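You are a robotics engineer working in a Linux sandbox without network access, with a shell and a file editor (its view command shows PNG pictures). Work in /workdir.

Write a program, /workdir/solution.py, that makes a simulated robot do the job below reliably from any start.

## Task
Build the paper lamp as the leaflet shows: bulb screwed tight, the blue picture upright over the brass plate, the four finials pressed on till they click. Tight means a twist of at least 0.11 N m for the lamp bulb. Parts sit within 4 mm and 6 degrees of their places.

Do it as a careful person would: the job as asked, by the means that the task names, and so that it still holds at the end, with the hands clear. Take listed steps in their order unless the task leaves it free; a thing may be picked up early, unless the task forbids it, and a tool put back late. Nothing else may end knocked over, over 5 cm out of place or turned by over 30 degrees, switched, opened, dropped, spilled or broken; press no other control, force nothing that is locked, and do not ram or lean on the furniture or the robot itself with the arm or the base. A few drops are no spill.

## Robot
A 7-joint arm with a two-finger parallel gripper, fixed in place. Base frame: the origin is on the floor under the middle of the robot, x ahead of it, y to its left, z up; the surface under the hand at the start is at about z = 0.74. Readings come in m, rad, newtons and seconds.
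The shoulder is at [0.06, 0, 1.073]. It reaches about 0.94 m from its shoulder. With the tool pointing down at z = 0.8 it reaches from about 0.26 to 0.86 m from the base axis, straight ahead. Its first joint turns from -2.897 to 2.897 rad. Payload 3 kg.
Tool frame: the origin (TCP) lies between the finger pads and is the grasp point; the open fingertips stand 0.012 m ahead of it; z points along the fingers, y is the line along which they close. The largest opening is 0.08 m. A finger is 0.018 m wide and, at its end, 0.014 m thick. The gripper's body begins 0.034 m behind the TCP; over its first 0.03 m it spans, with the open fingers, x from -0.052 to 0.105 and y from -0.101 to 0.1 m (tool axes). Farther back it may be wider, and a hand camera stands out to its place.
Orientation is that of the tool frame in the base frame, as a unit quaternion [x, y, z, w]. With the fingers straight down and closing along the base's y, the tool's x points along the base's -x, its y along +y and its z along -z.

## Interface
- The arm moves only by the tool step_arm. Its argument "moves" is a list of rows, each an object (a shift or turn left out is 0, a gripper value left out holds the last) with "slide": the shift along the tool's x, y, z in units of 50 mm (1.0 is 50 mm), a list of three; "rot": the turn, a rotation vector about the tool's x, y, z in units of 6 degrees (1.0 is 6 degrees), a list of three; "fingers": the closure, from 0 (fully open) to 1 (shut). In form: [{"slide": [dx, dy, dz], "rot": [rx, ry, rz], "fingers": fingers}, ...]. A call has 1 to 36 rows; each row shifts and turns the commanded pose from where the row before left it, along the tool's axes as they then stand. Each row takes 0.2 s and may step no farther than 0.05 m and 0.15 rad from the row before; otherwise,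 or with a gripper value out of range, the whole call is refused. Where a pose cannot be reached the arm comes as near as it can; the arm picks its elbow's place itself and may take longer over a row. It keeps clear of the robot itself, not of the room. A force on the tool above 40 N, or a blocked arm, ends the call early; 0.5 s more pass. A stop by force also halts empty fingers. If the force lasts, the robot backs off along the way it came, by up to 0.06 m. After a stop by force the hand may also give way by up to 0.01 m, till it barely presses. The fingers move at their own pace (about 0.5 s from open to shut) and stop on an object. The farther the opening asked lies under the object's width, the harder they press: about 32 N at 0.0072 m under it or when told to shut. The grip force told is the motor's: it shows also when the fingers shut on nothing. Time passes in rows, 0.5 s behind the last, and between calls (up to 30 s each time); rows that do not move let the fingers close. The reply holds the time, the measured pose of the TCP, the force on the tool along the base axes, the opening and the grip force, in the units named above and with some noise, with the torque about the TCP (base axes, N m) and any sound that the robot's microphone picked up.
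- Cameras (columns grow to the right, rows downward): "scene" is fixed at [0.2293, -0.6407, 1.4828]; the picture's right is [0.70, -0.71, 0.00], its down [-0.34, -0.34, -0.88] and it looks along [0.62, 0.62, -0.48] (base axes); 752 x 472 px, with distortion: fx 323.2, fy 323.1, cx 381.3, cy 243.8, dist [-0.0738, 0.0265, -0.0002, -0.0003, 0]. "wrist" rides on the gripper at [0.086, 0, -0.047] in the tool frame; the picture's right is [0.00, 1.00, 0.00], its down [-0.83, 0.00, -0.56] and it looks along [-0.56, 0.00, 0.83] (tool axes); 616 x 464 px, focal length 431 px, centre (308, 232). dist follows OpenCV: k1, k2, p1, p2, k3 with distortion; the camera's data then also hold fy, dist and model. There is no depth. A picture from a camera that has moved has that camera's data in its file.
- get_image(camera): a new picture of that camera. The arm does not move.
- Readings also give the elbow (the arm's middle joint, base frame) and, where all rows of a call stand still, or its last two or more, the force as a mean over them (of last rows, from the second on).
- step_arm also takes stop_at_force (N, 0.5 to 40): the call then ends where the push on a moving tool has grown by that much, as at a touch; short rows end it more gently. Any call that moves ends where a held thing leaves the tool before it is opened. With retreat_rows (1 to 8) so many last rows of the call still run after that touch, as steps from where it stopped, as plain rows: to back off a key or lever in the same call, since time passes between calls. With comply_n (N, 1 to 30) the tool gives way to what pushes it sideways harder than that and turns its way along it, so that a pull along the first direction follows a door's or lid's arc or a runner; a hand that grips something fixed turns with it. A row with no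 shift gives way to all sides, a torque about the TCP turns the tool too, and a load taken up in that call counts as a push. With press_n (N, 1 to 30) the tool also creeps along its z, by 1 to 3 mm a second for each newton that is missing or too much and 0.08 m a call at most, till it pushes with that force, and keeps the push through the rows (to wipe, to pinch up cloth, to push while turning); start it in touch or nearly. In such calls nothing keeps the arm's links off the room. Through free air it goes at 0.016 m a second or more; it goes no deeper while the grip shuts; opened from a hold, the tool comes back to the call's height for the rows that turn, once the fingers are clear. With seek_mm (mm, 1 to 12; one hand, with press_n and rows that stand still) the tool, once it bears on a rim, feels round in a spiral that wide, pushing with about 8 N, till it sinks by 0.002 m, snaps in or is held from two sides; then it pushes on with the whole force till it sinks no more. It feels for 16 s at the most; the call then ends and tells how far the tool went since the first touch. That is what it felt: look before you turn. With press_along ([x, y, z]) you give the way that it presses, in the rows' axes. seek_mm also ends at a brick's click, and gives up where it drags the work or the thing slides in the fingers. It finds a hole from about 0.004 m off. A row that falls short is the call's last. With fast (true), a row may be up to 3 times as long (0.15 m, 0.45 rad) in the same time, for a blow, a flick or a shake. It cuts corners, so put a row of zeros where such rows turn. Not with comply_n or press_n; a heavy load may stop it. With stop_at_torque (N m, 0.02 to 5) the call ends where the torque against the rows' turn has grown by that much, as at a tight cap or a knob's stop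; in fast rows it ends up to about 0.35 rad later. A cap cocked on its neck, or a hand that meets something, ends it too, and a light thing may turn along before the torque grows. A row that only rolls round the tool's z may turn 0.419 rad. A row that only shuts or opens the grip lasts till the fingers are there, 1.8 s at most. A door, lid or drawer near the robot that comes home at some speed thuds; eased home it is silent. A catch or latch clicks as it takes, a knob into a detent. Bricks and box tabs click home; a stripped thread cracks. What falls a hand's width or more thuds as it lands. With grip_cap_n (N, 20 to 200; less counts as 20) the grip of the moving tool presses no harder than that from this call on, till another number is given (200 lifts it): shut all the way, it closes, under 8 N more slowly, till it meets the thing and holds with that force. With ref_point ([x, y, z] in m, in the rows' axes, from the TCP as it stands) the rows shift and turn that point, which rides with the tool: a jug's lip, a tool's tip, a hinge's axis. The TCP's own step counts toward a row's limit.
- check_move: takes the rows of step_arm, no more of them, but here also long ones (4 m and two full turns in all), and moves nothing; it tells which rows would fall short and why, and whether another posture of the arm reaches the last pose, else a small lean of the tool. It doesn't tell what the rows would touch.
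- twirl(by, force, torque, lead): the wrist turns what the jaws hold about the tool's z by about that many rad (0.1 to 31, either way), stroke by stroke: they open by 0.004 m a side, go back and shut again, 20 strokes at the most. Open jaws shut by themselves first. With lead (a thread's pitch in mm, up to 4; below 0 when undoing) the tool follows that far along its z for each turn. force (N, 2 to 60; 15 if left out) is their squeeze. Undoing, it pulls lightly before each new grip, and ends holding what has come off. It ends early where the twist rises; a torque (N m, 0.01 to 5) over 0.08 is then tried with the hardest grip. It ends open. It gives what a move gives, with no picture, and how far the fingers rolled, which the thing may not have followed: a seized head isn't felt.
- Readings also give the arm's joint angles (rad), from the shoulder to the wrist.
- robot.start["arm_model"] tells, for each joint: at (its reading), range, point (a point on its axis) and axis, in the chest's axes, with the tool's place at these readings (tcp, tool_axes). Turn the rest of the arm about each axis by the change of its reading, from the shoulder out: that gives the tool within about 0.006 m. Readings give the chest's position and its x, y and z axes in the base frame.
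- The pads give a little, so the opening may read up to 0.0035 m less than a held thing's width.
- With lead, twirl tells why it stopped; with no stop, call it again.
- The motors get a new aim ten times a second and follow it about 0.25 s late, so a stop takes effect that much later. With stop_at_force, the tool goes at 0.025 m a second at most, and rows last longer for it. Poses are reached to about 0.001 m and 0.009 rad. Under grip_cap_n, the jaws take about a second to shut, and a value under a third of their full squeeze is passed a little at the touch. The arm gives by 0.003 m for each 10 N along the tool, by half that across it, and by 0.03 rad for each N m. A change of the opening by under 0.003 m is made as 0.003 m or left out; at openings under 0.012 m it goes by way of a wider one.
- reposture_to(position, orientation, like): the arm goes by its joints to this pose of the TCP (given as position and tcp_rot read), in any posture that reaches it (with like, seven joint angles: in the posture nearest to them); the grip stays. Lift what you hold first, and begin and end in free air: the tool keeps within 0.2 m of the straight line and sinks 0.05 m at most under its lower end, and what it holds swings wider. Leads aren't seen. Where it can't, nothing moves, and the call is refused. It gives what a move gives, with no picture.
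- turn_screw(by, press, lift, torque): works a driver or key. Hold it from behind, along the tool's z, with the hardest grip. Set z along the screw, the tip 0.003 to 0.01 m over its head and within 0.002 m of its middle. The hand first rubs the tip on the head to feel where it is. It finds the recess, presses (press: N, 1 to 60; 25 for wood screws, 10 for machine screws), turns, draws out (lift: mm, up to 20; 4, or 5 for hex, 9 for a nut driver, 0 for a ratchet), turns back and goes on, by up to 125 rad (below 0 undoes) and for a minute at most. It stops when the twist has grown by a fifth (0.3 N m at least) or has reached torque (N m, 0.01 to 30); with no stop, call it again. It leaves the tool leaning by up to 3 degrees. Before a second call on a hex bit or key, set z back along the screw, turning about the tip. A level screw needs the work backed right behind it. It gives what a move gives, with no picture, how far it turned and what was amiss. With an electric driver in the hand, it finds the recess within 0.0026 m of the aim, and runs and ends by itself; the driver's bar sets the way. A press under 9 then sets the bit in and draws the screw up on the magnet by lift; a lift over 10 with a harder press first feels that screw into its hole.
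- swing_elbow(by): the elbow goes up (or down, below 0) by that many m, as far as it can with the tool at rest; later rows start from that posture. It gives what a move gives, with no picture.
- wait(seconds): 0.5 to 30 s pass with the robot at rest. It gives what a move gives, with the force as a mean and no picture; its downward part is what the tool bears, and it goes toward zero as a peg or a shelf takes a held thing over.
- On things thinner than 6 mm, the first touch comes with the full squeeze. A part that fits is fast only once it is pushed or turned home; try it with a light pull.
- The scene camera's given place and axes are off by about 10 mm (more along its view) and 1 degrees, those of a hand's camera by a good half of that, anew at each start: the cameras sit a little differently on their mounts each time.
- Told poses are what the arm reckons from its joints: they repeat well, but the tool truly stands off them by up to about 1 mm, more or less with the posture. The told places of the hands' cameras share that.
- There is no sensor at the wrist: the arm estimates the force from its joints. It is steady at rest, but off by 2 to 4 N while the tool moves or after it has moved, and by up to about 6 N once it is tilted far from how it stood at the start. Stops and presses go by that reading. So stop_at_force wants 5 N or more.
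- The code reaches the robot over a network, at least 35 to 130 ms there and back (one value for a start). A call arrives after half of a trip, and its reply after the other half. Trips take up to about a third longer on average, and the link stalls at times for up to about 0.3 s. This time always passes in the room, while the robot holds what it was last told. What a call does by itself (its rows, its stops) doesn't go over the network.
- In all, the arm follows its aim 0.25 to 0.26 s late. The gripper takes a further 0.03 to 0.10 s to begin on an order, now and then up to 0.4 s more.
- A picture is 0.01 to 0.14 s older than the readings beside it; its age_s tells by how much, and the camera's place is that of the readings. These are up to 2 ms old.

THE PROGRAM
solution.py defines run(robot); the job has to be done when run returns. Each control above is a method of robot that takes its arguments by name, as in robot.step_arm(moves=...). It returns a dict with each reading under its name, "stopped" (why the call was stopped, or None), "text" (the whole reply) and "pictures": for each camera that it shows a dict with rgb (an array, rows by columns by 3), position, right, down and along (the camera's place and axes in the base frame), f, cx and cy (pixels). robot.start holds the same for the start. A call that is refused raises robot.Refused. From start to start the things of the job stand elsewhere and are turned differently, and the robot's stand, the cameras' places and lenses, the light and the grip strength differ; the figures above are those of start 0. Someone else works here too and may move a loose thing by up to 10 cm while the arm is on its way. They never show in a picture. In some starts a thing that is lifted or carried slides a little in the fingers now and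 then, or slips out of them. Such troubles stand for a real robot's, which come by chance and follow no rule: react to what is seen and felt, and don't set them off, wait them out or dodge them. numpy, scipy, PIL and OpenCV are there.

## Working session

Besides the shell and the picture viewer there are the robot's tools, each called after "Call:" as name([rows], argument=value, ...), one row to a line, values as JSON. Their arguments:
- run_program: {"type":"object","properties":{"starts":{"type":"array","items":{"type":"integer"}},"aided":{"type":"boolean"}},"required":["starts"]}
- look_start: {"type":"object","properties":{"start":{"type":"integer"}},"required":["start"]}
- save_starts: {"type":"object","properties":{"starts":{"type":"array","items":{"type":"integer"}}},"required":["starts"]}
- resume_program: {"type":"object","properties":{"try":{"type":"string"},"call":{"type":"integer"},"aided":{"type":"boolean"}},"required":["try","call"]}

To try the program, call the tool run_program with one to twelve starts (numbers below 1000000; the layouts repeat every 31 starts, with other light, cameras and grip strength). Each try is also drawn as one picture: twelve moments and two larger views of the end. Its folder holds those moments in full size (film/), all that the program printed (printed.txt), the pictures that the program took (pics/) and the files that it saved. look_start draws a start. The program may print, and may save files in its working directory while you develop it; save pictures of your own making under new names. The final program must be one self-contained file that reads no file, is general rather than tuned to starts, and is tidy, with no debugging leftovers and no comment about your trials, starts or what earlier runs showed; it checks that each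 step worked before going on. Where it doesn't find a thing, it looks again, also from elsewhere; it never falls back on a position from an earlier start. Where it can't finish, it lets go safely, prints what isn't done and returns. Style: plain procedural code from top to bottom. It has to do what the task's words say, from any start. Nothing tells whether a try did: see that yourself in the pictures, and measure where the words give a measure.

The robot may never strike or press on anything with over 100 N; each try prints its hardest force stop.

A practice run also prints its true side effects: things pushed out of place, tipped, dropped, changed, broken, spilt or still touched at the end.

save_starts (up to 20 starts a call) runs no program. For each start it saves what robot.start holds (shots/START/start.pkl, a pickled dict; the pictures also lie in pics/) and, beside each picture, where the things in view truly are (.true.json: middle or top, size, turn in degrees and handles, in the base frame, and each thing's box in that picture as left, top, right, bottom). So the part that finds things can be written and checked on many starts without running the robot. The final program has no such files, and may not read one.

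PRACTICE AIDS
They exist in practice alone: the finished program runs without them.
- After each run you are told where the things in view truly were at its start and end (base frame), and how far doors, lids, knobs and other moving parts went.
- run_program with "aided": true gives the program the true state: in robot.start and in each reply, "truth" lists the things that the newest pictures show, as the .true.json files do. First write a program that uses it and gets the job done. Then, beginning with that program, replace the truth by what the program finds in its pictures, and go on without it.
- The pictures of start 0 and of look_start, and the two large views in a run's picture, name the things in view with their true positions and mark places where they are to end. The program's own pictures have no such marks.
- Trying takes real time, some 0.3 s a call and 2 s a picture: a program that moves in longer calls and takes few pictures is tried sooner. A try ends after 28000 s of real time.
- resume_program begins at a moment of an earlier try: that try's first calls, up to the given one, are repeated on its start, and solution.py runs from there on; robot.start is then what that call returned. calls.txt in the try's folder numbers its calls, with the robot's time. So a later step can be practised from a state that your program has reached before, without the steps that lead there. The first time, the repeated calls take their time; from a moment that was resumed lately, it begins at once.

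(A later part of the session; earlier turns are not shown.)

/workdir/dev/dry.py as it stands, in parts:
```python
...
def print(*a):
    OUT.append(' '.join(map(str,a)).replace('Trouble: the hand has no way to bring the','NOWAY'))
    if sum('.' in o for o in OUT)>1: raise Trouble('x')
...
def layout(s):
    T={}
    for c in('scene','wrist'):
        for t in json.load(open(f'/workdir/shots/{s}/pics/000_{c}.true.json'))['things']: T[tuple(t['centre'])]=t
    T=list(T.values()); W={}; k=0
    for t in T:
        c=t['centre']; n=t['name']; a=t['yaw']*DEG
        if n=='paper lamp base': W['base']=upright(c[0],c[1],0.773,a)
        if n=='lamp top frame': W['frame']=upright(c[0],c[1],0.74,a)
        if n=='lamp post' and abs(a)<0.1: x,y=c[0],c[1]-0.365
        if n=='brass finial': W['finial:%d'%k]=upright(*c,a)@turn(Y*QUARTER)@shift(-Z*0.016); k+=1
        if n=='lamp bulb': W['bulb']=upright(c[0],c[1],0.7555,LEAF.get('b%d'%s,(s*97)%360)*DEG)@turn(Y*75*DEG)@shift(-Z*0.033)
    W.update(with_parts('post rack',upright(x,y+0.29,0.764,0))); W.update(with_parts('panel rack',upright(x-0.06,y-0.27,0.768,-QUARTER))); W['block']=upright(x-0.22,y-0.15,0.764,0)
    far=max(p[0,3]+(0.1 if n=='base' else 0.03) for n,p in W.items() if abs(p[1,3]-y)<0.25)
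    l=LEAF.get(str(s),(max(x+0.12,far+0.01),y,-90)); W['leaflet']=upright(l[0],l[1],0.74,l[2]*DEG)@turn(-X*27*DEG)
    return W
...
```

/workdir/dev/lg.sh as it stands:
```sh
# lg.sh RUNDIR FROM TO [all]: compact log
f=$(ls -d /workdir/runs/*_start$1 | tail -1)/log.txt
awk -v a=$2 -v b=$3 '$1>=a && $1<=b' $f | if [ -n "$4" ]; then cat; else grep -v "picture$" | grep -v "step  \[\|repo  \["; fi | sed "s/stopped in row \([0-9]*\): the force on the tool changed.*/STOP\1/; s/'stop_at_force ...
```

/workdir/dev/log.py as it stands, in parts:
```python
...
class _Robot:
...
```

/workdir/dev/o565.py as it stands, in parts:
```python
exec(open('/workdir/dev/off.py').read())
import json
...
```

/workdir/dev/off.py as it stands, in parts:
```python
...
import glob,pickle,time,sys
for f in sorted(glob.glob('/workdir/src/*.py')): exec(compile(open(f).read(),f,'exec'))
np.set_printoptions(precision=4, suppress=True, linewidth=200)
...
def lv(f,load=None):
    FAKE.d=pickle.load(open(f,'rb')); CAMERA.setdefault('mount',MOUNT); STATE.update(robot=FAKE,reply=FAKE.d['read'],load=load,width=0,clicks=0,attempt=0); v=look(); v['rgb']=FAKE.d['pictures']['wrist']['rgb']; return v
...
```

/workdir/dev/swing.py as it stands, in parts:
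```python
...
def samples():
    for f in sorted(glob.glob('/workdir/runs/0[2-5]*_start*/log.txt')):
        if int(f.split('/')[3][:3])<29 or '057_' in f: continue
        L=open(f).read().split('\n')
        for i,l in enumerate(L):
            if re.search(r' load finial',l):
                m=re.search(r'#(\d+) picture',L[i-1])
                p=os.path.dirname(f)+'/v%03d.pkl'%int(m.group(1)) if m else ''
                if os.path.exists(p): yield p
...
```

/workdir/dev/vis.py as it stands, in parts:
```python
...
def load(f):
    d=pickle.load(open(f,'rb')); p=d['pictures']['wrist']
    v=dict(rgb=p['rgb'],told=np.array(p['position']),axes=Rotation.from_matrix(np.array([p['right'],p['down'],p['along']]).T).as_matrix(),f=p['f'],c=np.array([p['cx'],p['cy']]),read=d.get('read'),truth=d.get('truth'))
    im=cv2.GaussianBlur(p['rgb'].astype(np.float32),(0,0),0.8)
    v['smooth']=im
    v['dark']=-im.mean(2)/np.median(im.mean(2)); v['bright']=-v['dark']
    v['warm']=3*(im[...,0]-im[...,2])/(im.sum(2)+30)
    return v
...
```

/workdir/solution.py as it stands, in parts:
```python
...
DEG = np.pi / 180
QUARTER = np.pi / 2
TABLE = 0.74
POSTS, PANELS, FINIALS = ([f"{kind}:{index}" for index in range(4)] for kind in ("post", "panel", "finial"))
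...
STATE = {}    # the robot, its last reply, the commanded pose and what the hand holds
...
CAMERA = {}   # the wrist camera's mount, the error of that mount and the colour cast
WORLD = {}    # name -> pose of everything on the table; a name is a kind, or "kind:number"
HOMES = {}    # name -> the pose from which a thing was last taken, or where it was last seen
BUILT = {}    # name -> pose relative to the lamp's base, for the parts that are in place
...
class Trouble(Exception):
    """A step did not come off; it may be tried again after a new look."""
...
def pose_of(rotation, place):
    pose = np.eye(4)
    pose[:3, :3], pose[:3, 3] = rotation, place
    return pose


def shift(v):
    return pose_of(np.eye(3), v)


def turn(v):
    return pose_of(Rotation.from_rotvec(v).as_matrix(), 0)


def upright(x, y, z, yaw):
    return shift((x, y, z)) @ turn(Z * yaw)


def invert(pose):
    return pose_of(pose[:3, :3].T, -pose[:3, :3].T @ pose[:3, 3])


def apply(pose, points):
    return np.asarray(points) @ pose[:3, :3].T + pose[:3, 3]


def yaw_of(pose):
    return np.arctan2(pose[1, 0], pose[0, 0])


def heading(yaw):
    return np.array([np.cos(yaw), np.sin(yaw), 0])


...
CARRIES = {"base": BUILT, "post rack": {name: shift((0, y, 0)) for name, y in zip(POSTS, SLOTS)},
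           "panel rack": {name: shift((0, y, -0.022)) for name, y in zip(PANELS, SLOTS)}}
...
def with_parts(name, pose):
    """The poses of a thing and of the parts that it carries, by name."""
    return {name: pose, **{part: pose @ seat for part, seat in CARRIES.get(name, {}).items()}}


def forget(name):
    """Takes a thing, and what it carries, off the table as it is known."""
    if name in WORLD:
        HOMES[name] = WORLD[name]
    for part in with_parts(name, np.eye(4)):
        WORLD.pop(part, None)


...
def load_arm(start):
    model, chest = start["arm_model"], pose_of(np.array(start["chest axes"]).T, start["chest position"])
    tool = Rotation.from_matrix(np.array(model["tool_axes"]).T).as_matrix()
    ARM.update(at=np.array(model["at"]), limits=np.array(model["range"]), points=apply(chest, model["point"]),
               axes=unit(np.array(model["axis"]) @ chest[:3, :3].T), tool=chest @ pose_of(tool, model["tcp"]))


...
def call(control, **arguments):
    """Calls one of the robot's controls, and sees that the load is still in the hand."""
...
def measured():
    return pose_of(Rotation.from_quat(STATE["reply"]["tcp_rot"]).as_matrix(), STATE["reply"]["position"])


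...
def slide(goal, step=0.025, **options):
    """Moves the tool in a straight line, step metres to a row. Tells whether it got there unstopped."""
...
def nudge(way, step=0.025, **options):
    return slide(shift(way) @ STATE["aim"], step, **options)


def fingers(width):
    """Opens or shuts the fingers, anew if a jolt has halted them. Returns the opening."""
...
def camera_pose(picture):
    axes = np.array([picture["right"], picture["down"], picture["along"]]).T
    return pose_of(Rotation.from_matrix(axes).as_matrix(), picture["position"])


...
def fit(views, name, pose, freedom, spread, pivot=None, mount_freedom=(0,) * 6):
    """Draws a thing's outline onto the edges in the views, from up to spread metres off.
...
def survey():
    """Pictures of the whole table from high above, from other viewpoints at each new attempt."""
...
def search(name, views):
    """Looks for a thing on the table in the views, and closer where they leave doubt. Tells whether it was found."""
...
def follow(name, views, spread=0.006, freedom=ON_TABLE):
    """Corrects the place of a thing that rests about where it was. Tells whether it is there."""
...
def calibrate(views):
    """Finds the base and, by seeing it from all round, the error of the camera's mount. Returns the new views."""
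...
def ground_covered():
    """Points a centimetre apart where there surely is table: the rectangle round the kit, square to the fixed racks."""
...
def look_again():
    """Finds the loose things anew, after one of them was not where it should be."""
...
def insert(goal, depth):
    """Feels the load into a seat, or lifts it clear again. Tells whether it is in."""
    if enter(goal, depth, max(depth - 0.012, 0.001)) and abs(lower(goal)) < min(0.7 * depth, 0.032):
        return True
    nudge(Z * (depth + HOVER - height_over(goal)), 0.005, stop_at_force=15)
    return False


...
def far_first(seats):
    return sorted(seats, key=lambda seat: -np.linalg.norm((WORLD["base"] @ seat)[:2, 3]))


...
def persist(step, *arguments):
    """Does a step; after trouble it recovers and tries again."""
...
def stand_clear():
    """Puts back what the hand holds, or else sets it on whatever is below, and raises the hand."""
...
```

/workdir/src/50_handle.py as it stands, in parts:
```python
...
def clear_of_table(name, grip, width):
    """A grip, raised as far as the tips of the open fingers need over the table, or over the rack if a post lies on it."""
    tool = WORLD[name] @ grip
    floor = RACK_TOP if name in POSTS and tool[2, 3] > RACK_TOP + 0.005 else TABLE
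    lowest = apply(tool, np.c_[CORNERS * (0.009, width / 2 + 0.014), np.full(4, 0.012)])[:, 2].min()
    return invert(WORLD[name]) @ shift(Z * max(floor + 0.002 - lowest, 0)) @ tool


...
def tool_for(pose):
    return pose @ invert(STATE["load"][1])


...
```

```bash
cd /workdir && cat > dev/opost.py <<'E'
import sys,re
src=sys.argv[1]
exec(open('/workdir/dev/off.py').read().replace("/workdir/src/",src))
look_at=lambda *a:[]
for d in '037_start526 038_start526 043_start526 045_start0 045_start2 045_start20 045_start24 045_start27 045_start30'.split():
    lines=open(f'/workdir/runs/{d}/log.txt').read().split('\n'); pics=[]
    for l in lines:
        m=re.search(r'#(\d+) picture',l)
        if m: pics.append(int(m[1]))
        m=re.search(r'search (post:\d)',l)
        if m:
            name=m[1]; P=[pickle.load(open(f'/workdir/runs/{d}/v%03d.pkl'%n,'rb')) for n in pics[-8:]]; st=P[-1]['state']
            WORLD.clear(); WORLD.update(st['WORLD']); BUILT.clear(); BUILT.update(st['BUILT']); CAMERA.update(st['CAMERA'])
            V=[lv(f'/workdir/runs/{d}/v%03d.pkl'%n) for n in pics[-8:]]
            t=time.time(); r=search(name,V); out=[d,r,'%.1fs'%(time.time()-t)]
            if r:
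                p=WORLD[name]; mid=apply(p,Z*0.0835); out+=[(mid*1000).round(1),'slope %.1f'%(np.arcsin(p[2,2])/DEG),'%.2f %d'%fit(V,name,p,(0,)*6,0.002)[1:]]
                T=[t for q in P for t in ((q.get('truth') or {}).get('things',[]) if isinstance(q.get('truth'),dict) else (q.get('truth') or [])) if t['name']=='lamp post']
                if T: t=min(T,key=lambda t:np.linalg.norm(mid-t['centre'])); out+=['err',((mid-t['centre'])*1000).round(1),t['tilt']]
            print(*out)
E
(python3 dev/opost.py /workdir/keep/src_058/ > /tmp/old.txt 2>&1 &  python3 dev/opost.py /workdir/src/ > /tmp/new.txt 2>&1; wait); cat /tmp/old.txt; echo; cat /tmp/new.txt; tail -32 runs/045_start0/solution.py
```

```text
037_start526 True 3.2s [ 327.4 -680.8  768.1] slope 1.8 0.54 657 err [-120.6   11.2 -115.9] 22
037_start526 False 3.7s
037_start526 False 2.1s
037_start526 False 2.9s
037_start526 False 2.7s
037_start526 False 3.6s
038_start526 True 0.9s [826.8 342.8 763.1] slope -9.8 0.82 915 err [ 0.8 -0.2 -0.9] 100
043_start526 True 0.8s [828.2 350.1 761.9] slope -9.5 0.85 942 err [ 1.2  0.1 -1.1] 99
045_start0 True 1.9s [635.8 298.6 767.5] slope -3.1 0.67 905 err [ 31.8 -28.4   2.5] 94
045_start2 True 3.0s [682.6 303.7 759.5] slope 6.6 0.75 1380 err [ 0.6  1.7 -0.5] 84
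045_start2 True 0.6s [ 778.9 -138.1  748.8] slope 0.6 0.93 1491 err [ 0.9  0.9 -1.2] 90
045_start20 True 0.8s [616.5 303.  750.8] slope 0.0 0.95 1707 err [ 0.5 -1.   0.8] 90
045_start24 True 0.8s [575.5 341.2 750.3] slope -0.0 0.97 1401 err [0.5 1.2 0.3] 90
045_start27 True 0.6s [765.2 191.6 750.3] slope -0.0 0.97 1693 err [ 1.2 -0.4  0.3] 90
045_start27 True 0.6s [625.8 166.2 750.3] slope -0.0 0.90 1772 err [-0.2 -0.8  0.3] 90
045_start30 True 2.7s [776.5 223.5 760.3] slope 10.5 0.71 1104 err [  9.5 -23.5  -4.7] 101

037_start526 True 13.9s [ 327.5 -680.8  768.3] slope 1.7 0.54 649 err [-120.5   11.2 -115.7] 22
037_start526 False 13.9s
037_start526 False 9.1s
037_start526 False 12.3s
037_start526 False 11.2s
037_start526 False 12.6s
038_start526 True 1.4s [826.7 342.8 763.2] slope -9.8 0.82 915 err [ 0.7 -0.2 -0.8] 100
043_start526 True 1.4s [828.2 350.  762. ] slope -9.5 0.86 944 err [ 1.2  0.  -1. ] 99
045_start0 True 6.4s [635.8 298.5 767.6] slope -3.0 0.67 905 err [ 31.8 -28.5   2.6] 94
045_start2 True 1.6s [682.6 303.7 759.6] slope 6.6 0.75 1381 err [ 0.6  1.7 -0.4] 84
045_start2 True 1.3s [ 778.5 -137.9  750. ] slope 0.0 0.90 1427 err [0.5 1.1 0. ] 90
045_start20 True 2.0s [616.6 302.9 750. ] slope -0.0 0.95 1713 err [ 0.6 -1.1  0. ] 90
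045_start24 True 1.9s [575.5 341.1 750. ] slope 0.0 0.97 1400 err [ 0.5  1.1 -0. ] 90
045_start27 True 1.4s [765.1 191.6 750. ] slope -0.0 0.97 1695 err [ 1.1 -0.4  0. ] 90
045_start27 True 1.1s [625.9 166.3 750. ] slope 0.0 0.90 1768 err [-0.1 -0.7  0. ] 90
045_start30 True 1.8s [766.4 246.5 764.9] slope -11.2 0.92 1527 err [-0.6 -0.5 -0.1] 101
def _cl0(v): _TR['held']=STATE['load'][1]; _F.clear()
def _cl1(r,v):
    d=STATE['load'][1]@invert(_TR['held']); L('load',STATE['load'][0],_F,'change',d[:3,3]*1000,Rotation.from_matrix(d[:3,:3]).as_rotvec()/DEG,_vs(STATE['load'][0],v['tool']@STATE['load'][1]))
_wrap('check_load',_cl0,_cl1)
_wrap('take',before=lambda n,g,w,j,**k:L('TAKE',n,'at',WORLD[n][:3,3]*1000,'lean %.0f'%(np.arccos(min(1,-(WORLD[n]@g)[2,2]))/DEG),'skew %.0f'%(np.arcsin(min(1,abs(g[2,1])))/DEG),'w %.0f'%(w*1000)))
_wrap('lower',after=lambda r,*a:L('lower rest %.1f'%(r*1000)))
_wrap('enter',after=lambda r,g,*a:L('enter',r,'%.1f'%(height_over(g)*1000)))
_wrap('sits_right',after=lambda r,n,v,*a:L('sits',n,r,_F[-1]))
_wrap('put_down',before=lambda g:L('PUT DOWN',g[:3,3]*1000))
_wrap('turn_to_match',after=lambda r,n,s,p:L('match',n,np.array(s),r))
_wrap('lamp_site',after=lambda r:L('SITE',r[:3,3]*1000,'from',WORLD['base'][:3,3]*1000))
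_wrap('take_stock',after=lambda r,*a:pickle.dump(dict(WORLD=dict(WORLD),ground=STATE['ground'],picture=STATE['picture'],start={k:v for k,v in STATE['robot'].start.items() if k!='pictures'},reply={k:v for k,v in STATE['reply'].items() if k!='pictures'},CAMERA=dict(CAMERA)),open('stock.pk','wb')))
_run=run
def run(robot):
    t=time.time(); _run(_Robot(robot)); L('real',time.time()-t)

def build():
    persist(take_stock); persist(mount_bulb)
    corners=far_first([turn(Z*side*QUARTER)@shift((-0.06,-0.06,0)) for side in range(4)])
    rng=np.random.default_rng(int(WORLD['base'][0,3]*1e6))
    k=rng.integers(0,3)
    for seat in corners[:k]: persist(mount_post,seat)
    fetch(POSTS,[corners[k]]); name=STATE['load'][0]; home=HOMES[name]
    for _ in range(300):
        yaw=rng.uniform(0,2*np.pi); pose=upright(*home[:2,3],0.7775,yaw)@turn(Y*100*DEG)
        if gaps(*boxes_of(SHAPES['post'],pose[None]),('table','post rack','frame')).min()>0.01 and np.cos(yaw)<0.3: break
    print('DROP',name,'yaw %.0f'%(yaw/DEG))
    goal=shift(home[:3,3]+heading(yaw)*0.013+Z*0.019)@turn(np.cross(Z,heading(yaw))*9*DEG)@pose_of(home[:3,:3],0)
    slide(tool_for(goal),0.005); STATE['load']=None; fingers(0.06); nudge(Z*0.06); call('wait',seconds=2)
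    look_again()
    for seat in corners[k:]: persist(mount_post,seat)
    print('end',list(BUILT)); raise Trouble('x')
```

```bash
cd /workdir && cat > dev/t565.py <<'E'

def build():
    fingers(0.05); nudge(Z*0.1)
    WORLD['unseen']=shift((0.83,0,TABLE)); views=survey(); views+=calibrate(views); del WORLD['unseen']
    for n in ("leaflet","frame","panel rack","post rack","block",*FINIALS): search(n,views)
    b=WORLD['base']; WORLD['base']=b@turn(Z*QUARTER*round((-81*DEG-yaw_of(b))/QUARTER))
    corners=far_first([turn(Z*side*QUARTER)@shift((-0.06,-0.06,0)) for side in range(4)])
    order=sorted(POSTS,key=lambda n:WORLD[n][1,3])
    BUILT.update({'bulb':shift(Z*0.001),order[0]:corners[0],order[1]:corners[1]}); WORLD.update(with_parts('base',WORLD['base']))
    STATE.update(ground=ground_covered(),picture=PANELS[0]); CARRIES['post rack']={order[2]:invert(WORLD['post rack'])@WORLD[order[2]]}
    forget(order[3]); look_again()
    for seat in corners[2:]: persist(mount_post,seat)
    print('end',list(BUILT)); raise Trouble('x')
E
cat src/*.py dev/log.py dev/t565.py > solution.py && python3 -m py_compile solution.py
```

```text
(no output)
```

Call:
resume_program(try="059_start565", call=188, aided=true)

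```text
start 565: the program crashed; ended at 405 s after 0 calls; force stops 0; side effects: none; picture: runs/060_start565/film.png
truly, at the start (base frame, m): paper lamp base middle [0.647, 0.042, 0.767], turned -88.0 degrees; lamp post middle [0.7, 0.515, 0.847], turned 0.0 degrees; lamp post middle [0.7, 0.465, 0.847], turned -90.0 degrees; lamp post middle [0.7, 0.415, 0.847], turned 90.0 degrees; lamp post middle [0.7, 0.365, 0.847], turned 180.0 degrees; white lattice panel middle [0.713, -0.12, 0.825], turned -90.0 degrees; white lattice panel middle [0.663, -0.12, 0.825], turned -90.0 degrees; white lattice panel middle [0.617, -0.12, 0.825], turned -90.0 degrees; blue picture panel middle [0.563, -0.12, 0.825], turned -90.0 degrees; lamp top frame middle [0.517, 0.419, 0.769], turned 11.0 degrees; lamp bulb middle [0.456, 0.129, 0.755], turned -156.0 degrees; brass finial middle [0.609, 0.222, 0.749], turned 20.0 degrees; brass finial middle [0.65, 0.287, 0.749], turned 173.0 degrees; brass finial middle [0.708, 0.182, 0.749], turned -38.0 degrees; brass finial middle [0.765, 0.179, 0.749], turned 79.0 degrees
truly, at the end (base frame, m): paper lamp base middle [0.645, 0.07, 0.767], turned -81.0 degrees; lamp post middle [0.731, 0.501, 0.776], turned 54.0 degrees; lamp post middle [0.7, 0.465, 0.847], turned -90.0 degrees; lamp post middle [0.695, 0.138, 0.857], turned -171.0 degrees; blue picture panel middle [0.563, -0.12, 0.825], turned -90.0 degrees; lamp top frame middle [0.517, 0.419, 0.769], turned 11.0 degrees; lamp bulb middle [0.645, 0.07, 0.807], turned 86.0 degrees; brass finial middle [0.609, 0.222, 0.749], turned 20.0 degrees; brass finial middle [0.65, 0.287, 0.749], turned 173.0 degrees; brass finial middle [0.481, 0.249,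 0.749], turned -166.0 degrees; brass finial middle [0.57, 0.303, 0.749], turned 179.0 degrees
Traceback (most recent call last):
  File "solution.py", line 1793, in run
    t=time.time(); _run(_Robot(robot)); L('real',time.time()-t)
                   ~~~~^^^^^^^^^^^^^^^
  File "solution.py", line 1719, in run
    CAMERA.update(mount=invert(measured()) @ camera_pose(robot.start["pictures"]["wrist"]), error=np.eye(4))
                                                         ~~~~~~~~~~~~~~~~~~~~~~~^^^^^^^^^
KeyError: 'wrist'
```

Call:
save_starts(starts=[565])

```text
shots/565: start.pkl, pics/000_scene.true.json, pics/000_wrist.true.json
```

```bash
cd /workdir && cat >> dev/t565.py <<'E'

def run(robot):
    s=pickle.load(open('/workdir/shots/565/start.pkl','rb')); R=_Robot(robot)
    STATE.update(robot=R,reply=s,load=None,clicks=0,tight=True,attempt=0); load_arm(s)
    CAMERA.update(mount=invert(measured())@camera_pose(s['pictures']['wrist']),error=np.eye(4)); WORLD['table']=shift(Z*TABLE)
    call('wait',seconds=1); STATE['aim']=measured()
    with suppress(Trouble): build()
E
cat src/*.py dev/log.py dev/t565.py > solution.py && python3 -m py_compile solution.py
```

```text
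(no output)
```

Call:
resume_program(try="059_start565", call=188, aided=true)

```text
start 565: the program crashed; ended at 465 s after 40 calls; force stops 0; side effects: none; picture: runs/062_start565/film.png
truly, at the start (base frame, m): paper lamp base middle [0.647, 0.042, 0.767], turned -88.0 degrees; lamp post middle [0.7, 0.515, 0.847], turned 0.0 degrees; lamp post middle [0.7, 0.465, 0.847], turned -90.0 degrees; lamp post middle [0.7, 0.415, 0.847], turned 90.0 degrees; lamp post middle [0.7, 0.365, 0.847], turned 180.0 degrees; white lattice panel middle [0.713, -0.12, 0.825], turned -90.0 degrees; white lattice panel middle [0.663, -0.12, 0.825], turned -90.0 degrees; white lattice panel middle [0.617, -0.12, 0.825], turned -90.0 degrees; blue picture panel middle [0.563, -0.12, 0.825], turned -90.0 degrees; lamp top frame middle [0.517, 0.419, 0.769], turned 11.0 degrees; lamp bulb middle [0.456, 0.129, 0.755], turned -156.0 degrees; brass finial middle [0.609, 0.222, 0.749], turned 20.0 degrees; brass finial middle [0.65, 0.287, 0.749], turned 173.0 degrees; brass finial middle [0.708, 0.182, 0.749], turned -38.0 degrees; brass finial middle [0.765, 0.179, 0.749], turned 79.0 degrees
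truly, at the end (base frame, m): paper lamp base middle [0.645, 0.07, 0.767], turned -81.0 degrees; lamp post middle [0.717, 0.498, 0.774], turned 14.0 degrees; lamp post middle [0.7, 0.465, 0.847], turned -90.0 degrees; lamp post middle [0.714, 0.02, 0.857], turned 99.0 degrees; lamp post middle [0.695, 0.138, 0.857], turned -171.0 degrees; white lattice panel middle [0.713, -0.12, 0.825], turned -90.0 degrees; white lattice panel middle [0.663, -0.12, 0.825], turned -90.0 degrees; white lattice panel middle [0.617, -0.12, 0.825], turned -90.0 degrees; blue picture panel middle [0.563, -0.12, 0.825], turned -90.0 degrees; lamp top frame middle [0.517, 0.419, 0.769], turned 11.0 degrees; lamp bulb middle [0.645, 0.07, 0.807], turned 86.0 degrees; brass finial middle [0.609, 0.222, 0.749], turned 20.0 degrees; brass finial middle [0.65, 0.287, 0.749], turned 173.0 degrees; brass finial middle [0.481, 0.249, 0.749], turned -166.0 degrees; brass finial middle [0.57, 0.303, 0.749], turned 179.0 degrees; paper lamp leaflet middle [0.93, 0.115, 0.873], turned -92.0 degrees
Traceback (most recent call last):
  File "solution.py", line 1813, in run
    with suppress(Trouble): build()
                            ~~~~~^^
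  File "solution.py", line 1801, in build
    order=sorted(POSTS,key=lambda n:WORLD[n][1,3])
  File "solution.py", line 1801, in <lambda>
    order=sorted(POSTS,key=lambda n:WORLD[n][1,3])
                                    ~~~~~^^^
KeyError: 'post:0'
```

```bash
cd /workdir && python3 - <<'E'
import sys; sys.path.insert(0,'/workdir/dev'); from ed import *
sub('dev/t565.py','''    for n in ("leaflet","frame","panel rack","post rack","block",*FINIALS): search(n,views)
''','''    CARRIES['post rack']={'post:2':shift(Y*0.025)}; WORLD.update(with_parts('post rack',upright(0.7,0.44,0.764,0))); follow('post rack',views)
    for n in ("leaflet","frame","panel rack","block",*FINIALS): search(n,views)
    WORLD['post:3']=WORLD['post rack']@shift(Y*0.075)
''')
sub('dev/t565.py','order=sorted(POSTS,key=lambda n:WORLD[n][1,3])','order=POSTS')
E
cat src/*.py dev/log.py dev/t565.py > solution.py && python3 -m py_compile solution.py
```

```text
(no output)
```

Call:
resume_program(try="059_start565", call=188, aided=true)

```text
start 565: the program ran to its end; ended at 638 s after 141 calls; force stops 0; side effects: none; picture: runs/063_start565/film.png
truly, at the start (base frame, m): paper lamp base middle [0.647, 0.042, 0.767], turned -88.0 degrees; lamp post middle [0.7, 0.515, 0.847], turned 0.0 degrees; lamp post middle [0.7, 0.465, 0.847], turned -90.0 degrees; lamp post middle [0.7, 0.415, 0.847], turned 90.0 degrees; lamp post middle [0.7, 0.365, 0.847], turned 180.0 degrees; white lattice panel middle [0.713, -0.12, 0.825], turned -90.0 degrees; white lattice panel middle [0.663, -0.12, 0.825], turned -90.0 degrees; white lattice panel middle [0.617, -0.12, 0.825], turned -90.0 degrees; blue picture panel middle [0.563, -0.12, 0.825], turned -90.0 degrees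; lamp top frame middle [0.517, 0.419, 0.769], turned 11.0 degrees; lamp bulb middle [0.456, 0.129, 0.755], turned -156.0 degrees; brass finial middle [0.609, 0.222, 0.749], turned 20.0 degrees; brass finial middle [0.65, 0.287, 0.749], turned 173.0 degrees; brass finial middle [0.708, 0.182, 0.749], turned -38.0 degrees; brass finial middle [0.765, 0.179, 0.749], turned 79.0 degrees
truly, at the end (base frame, m): paper lamp base middle [0.645, 0.07, 0.767], turned -81.0 degrees; lamp post middle [0.595, 0.001, 0.857], turned 9.0 degrees; lamp post middle [0.576, 0.119, 0.857], turned -81.0 degrees; lamp post middle [0.714, 0.02, 0.857], turned 99.0 degrees; lamp post middle [0.695, 0.138, 0.857], turned -171.0 degrees; white lattice panel middle [0.713, -0.12, 0.825], turned -90.0 degrees; white lattice panel middle [0.663, -0.12, 0.825], turned -90.0 degrees; white lattice panel middle [0.617, -0.12, 0.825], turned -90.0 degrees; blue picture panel middle [0.563, -0.12, 0.825], turned -90.0 degrees; lamp top frame middle [0.517, 0.419, 0.769], turned 11.0 degrees; lamp bulb middle [0.645, 0.07, 0.807], turned 86.0 degrees; brass finial middle [0.609, 0.222, 0.749], turned 20.0 degrees; brass finial middle [0.65, 0.287, 0.749], turned 173.0 degrees; brass finial middle [0.481, 0.249, 0.749], turned -166.0 degrees; brass finial middle [0.57, 0.303, 0.749], turned 179.0 degrees
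638 end ['bulb', 'post:0', 'post:1', 'post:3', 'post:2']
```

```bash
cd /workdir && bash dev/lg.sh 565 495 640 | grep -v "follow post rack\|follow finial" | head -40; awk 'length>120' src/*.py | wc -l
```

```text
 501.7 follow base True [(0.83, 2661)] 
 501.7 follow frame True [(0.88, 2109)] 
 510.2 sits post:3 False (0.13, 87)
 510.2 search post:3 True [(0.8, 1155), (0.8, 948), (0.8, 947)] [696.03 579.8 774. ]
 510.2 TAKE post:3 at [696.03 579.8 774. ] lean 30 skew 0 w 36
 520.4 follow post:3 True [(0.93, 299)] e-t [-0.25 0.9 -0.01] dyaw 57.5 tilt 90.0 true 90
 521.5 #71 step {saf: 10} [733.7 433. 780.6] F [ 2. -1. 2.] g 36.4 
 536.2 load post:3 [(0.76, 159), (0.92, 206)] change [-0. 0.01 0. ] [-0. -0. -0.] e-t [-1.74 1.61 -2.19] dyaw -89.8 tilt 0.2 true 0
 536.2 #81 step {saf: 8} [692.2 517. 948.1] F [-1. 1. -1.] g 19.7 
 540.2 #85 step {saf: 5} [692.5 516.3 919.9] F [-0. -1. -1.] g 19.7 
 545.4 enter True 3.5
 545.4 #86 step {saf: 6} [692.5 516.6 914.8] F [-1. -0. 0.] g 19.7 ['STOP11
 548.2 lower rest -1.6
 560.1 match post:2 [ 1. 0. -1. -2.] True
 560.1 match post:3 [-1. 0. 1. 2.] True
 560.1 TAKE post:3 at [698.66 516.29 763.99] lean 15 skew 0 w 36
 567.5 follow post:3 True [(0.99, 243)] e-t [-0.7 1.26 0.48] dyaw 0.0 tilt 0.0 true 0
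 568.7 #100 step {saf: 10} [699.5 516.1 915.7] F [ 1. -1. 1.] g 35.7 
 582.1 load post:3 [(0.86, 314), (0.84, 301)] change [0. 0.24 0. ] [-0.05 -0. 0.01] e-t [ 0.05 0.72 -0.07] dyaw 0.5 tilt 0.3 true 0
 582.1 follow base True [(0.99, 1114)] e-t [-0.18 0.22 0.02] dyaw 0.2 tilt 0.0 true 0
 582.1 #108 step {saf: 8} [595.8 1.1 957. ] F [1. 1. 1.] g 19.7 
 586.2 #112 step {saf: 5} [594. 0.9 928.7] F [2. 0. 1.] g 19.7 
 591.4 enter True 4.0
 591.4 #113 step {saf: 6} [594.3 0.8 926. ] F [1. 1. 2.] g 19.7 ['STOP7
 593.5 lower rest 1.3
 599.1 follow base True [(0.88, 1037)] e-t [-0.79 1.07 0.02] dyaw 0.3 tilt 0.0 true 0
 599.1 sits post:3 True (0.94, 123)
 599.1 TAKE post:2 at [698.65 466.29 763.99] lean 15 skew 0 w 36
 606.3 follow post:2 True [(0.86, 237)] e-t [-1.31 1.79 0.48] dyaw 0.0 tilt 0.0 true 0
 607.6 #124 step {saf: 10} [699. 467.4 916.2] F [ 1. -0. 0.] g 35.7 
 617.5 load post:2 [(0.86, 224), (0.89, 231)] change [ 0. 0.14 -0. ] [-0.05 -0. -0.01] e-t [-1.98 2.42 0.54] dyaw 0.4 tilt 0.3 true 0
 617.5 follow base True [(1.0, 868)] e-t [-0.88 1.46 0.01] dyaw 0.3 tilt 0.0 true 0
 617.5 #131 step {saf: 8} [576.4 121.5 956.6] F [ 1. 0. -1.] g 19.7 
 621.5 #135 step {saf: 5} [574.8 120.8 929.5] F [ 2. -0. 1.] g 19.7 
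 626.8 enter True 4.4
 626.8 #136 step {saf: 6} [575.3 120.6 926.3] F [ 1. -1. 2.] g 19.7 ['STOP8
 629.0 lower rest 1.2
 638.0 follow base True [(0.87, 1034)] e-t [-0.71 1.15 0.01] dyaw 0.2 tilt 0.0 true 0
 638.0 sits post:2 True (1.0, 101)
 638.0 PRINT end ['bulb', 'post:0', 'post:1', 'post:3', 'post:2']
1
```

```bash
cd /workdir && awk 'length>120 {print FILENAME": "$0}' src/*.py; python3 - <<'E'
import sys; sys.path.insert(0,'/workdir/dev'); from ed import *
sub('src/50_handle.py','''"""A grip, raised as far as the tips of the open fingers need over the table, or over the rack if a post lies on it."""''','''"""A grip, raised till the tips of the open fingers clear the table, or the rack if a post lies on it."""''')
E
awk 'length>120' src/*.py | wc -l
cat > dev/tdrop.py <<'E'

def build():
    persist(take_stock); persist(make_room)
    corners=far_first([turn(Z*side*QUARTER)@shift((-0.06,-0.06,0)) for side in range(4)])
    rng=np.random.default_rng(int(WORLD['base'][0,3]*1e6))
    k=rng.integers(0,4)
    for seat in corners[:k]: persist(mount_post,seat)
    persist(fetch,POSTS,[corners[k]]); name=STATE['load'][0]; home=HOMES[name]; yaw=rng.uniform(0,2*np.pi)
    goal=shift(home[:3,3]+heading(yaw)*rng.uniform(0.005,0.012)+Z*rng.uniform(0.03,0.07))@turn(np.cross(Z,heading(yaw+rng.normal(0,0.7)))*rng.uniform(2,6)*DEG)@pose_of(home[:3,:3],0)
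    slide(tool_for(goal),0.005); STATE['load']=None; fingers(0.07); nudge(Z*0.06); call('wait',seconds=2)
    look_again()
    print('DROP',name,'k',k,'found',apply(WORLD[name],Z*0.0835).round(3) if name in WORLD else None)
    for seat in corners[k:]: persist(mount_post,seat)
    print('end',list(BUILT))
def inspect_(n): return []
def run(robot):
    R=_Robot(robot); STATE.update(robot=R,reply=robot.start,load=None,clicks=0,tight=True,attempt=0); load_arm(robot.start); STATE['aim']=measured()
    CAMERA.update(mount=invert(measured())@camera_pose(robot.start['pictures']['wrist']),error=np.eye(4)); WORLD['table']=shift(Z*TABLE)
    try: build()
    except Trouble: stand_clear(); print('FAILED')
E
cat src/*.py dev/log.py dev/tdrop.py > solution.py && python3 -m py_compile solution.py
```

```text
src/50_handle.py:     """A grip, raised as far as the tips of the open fingers need over the table, or over the rack if a post lies on it."""
0
```

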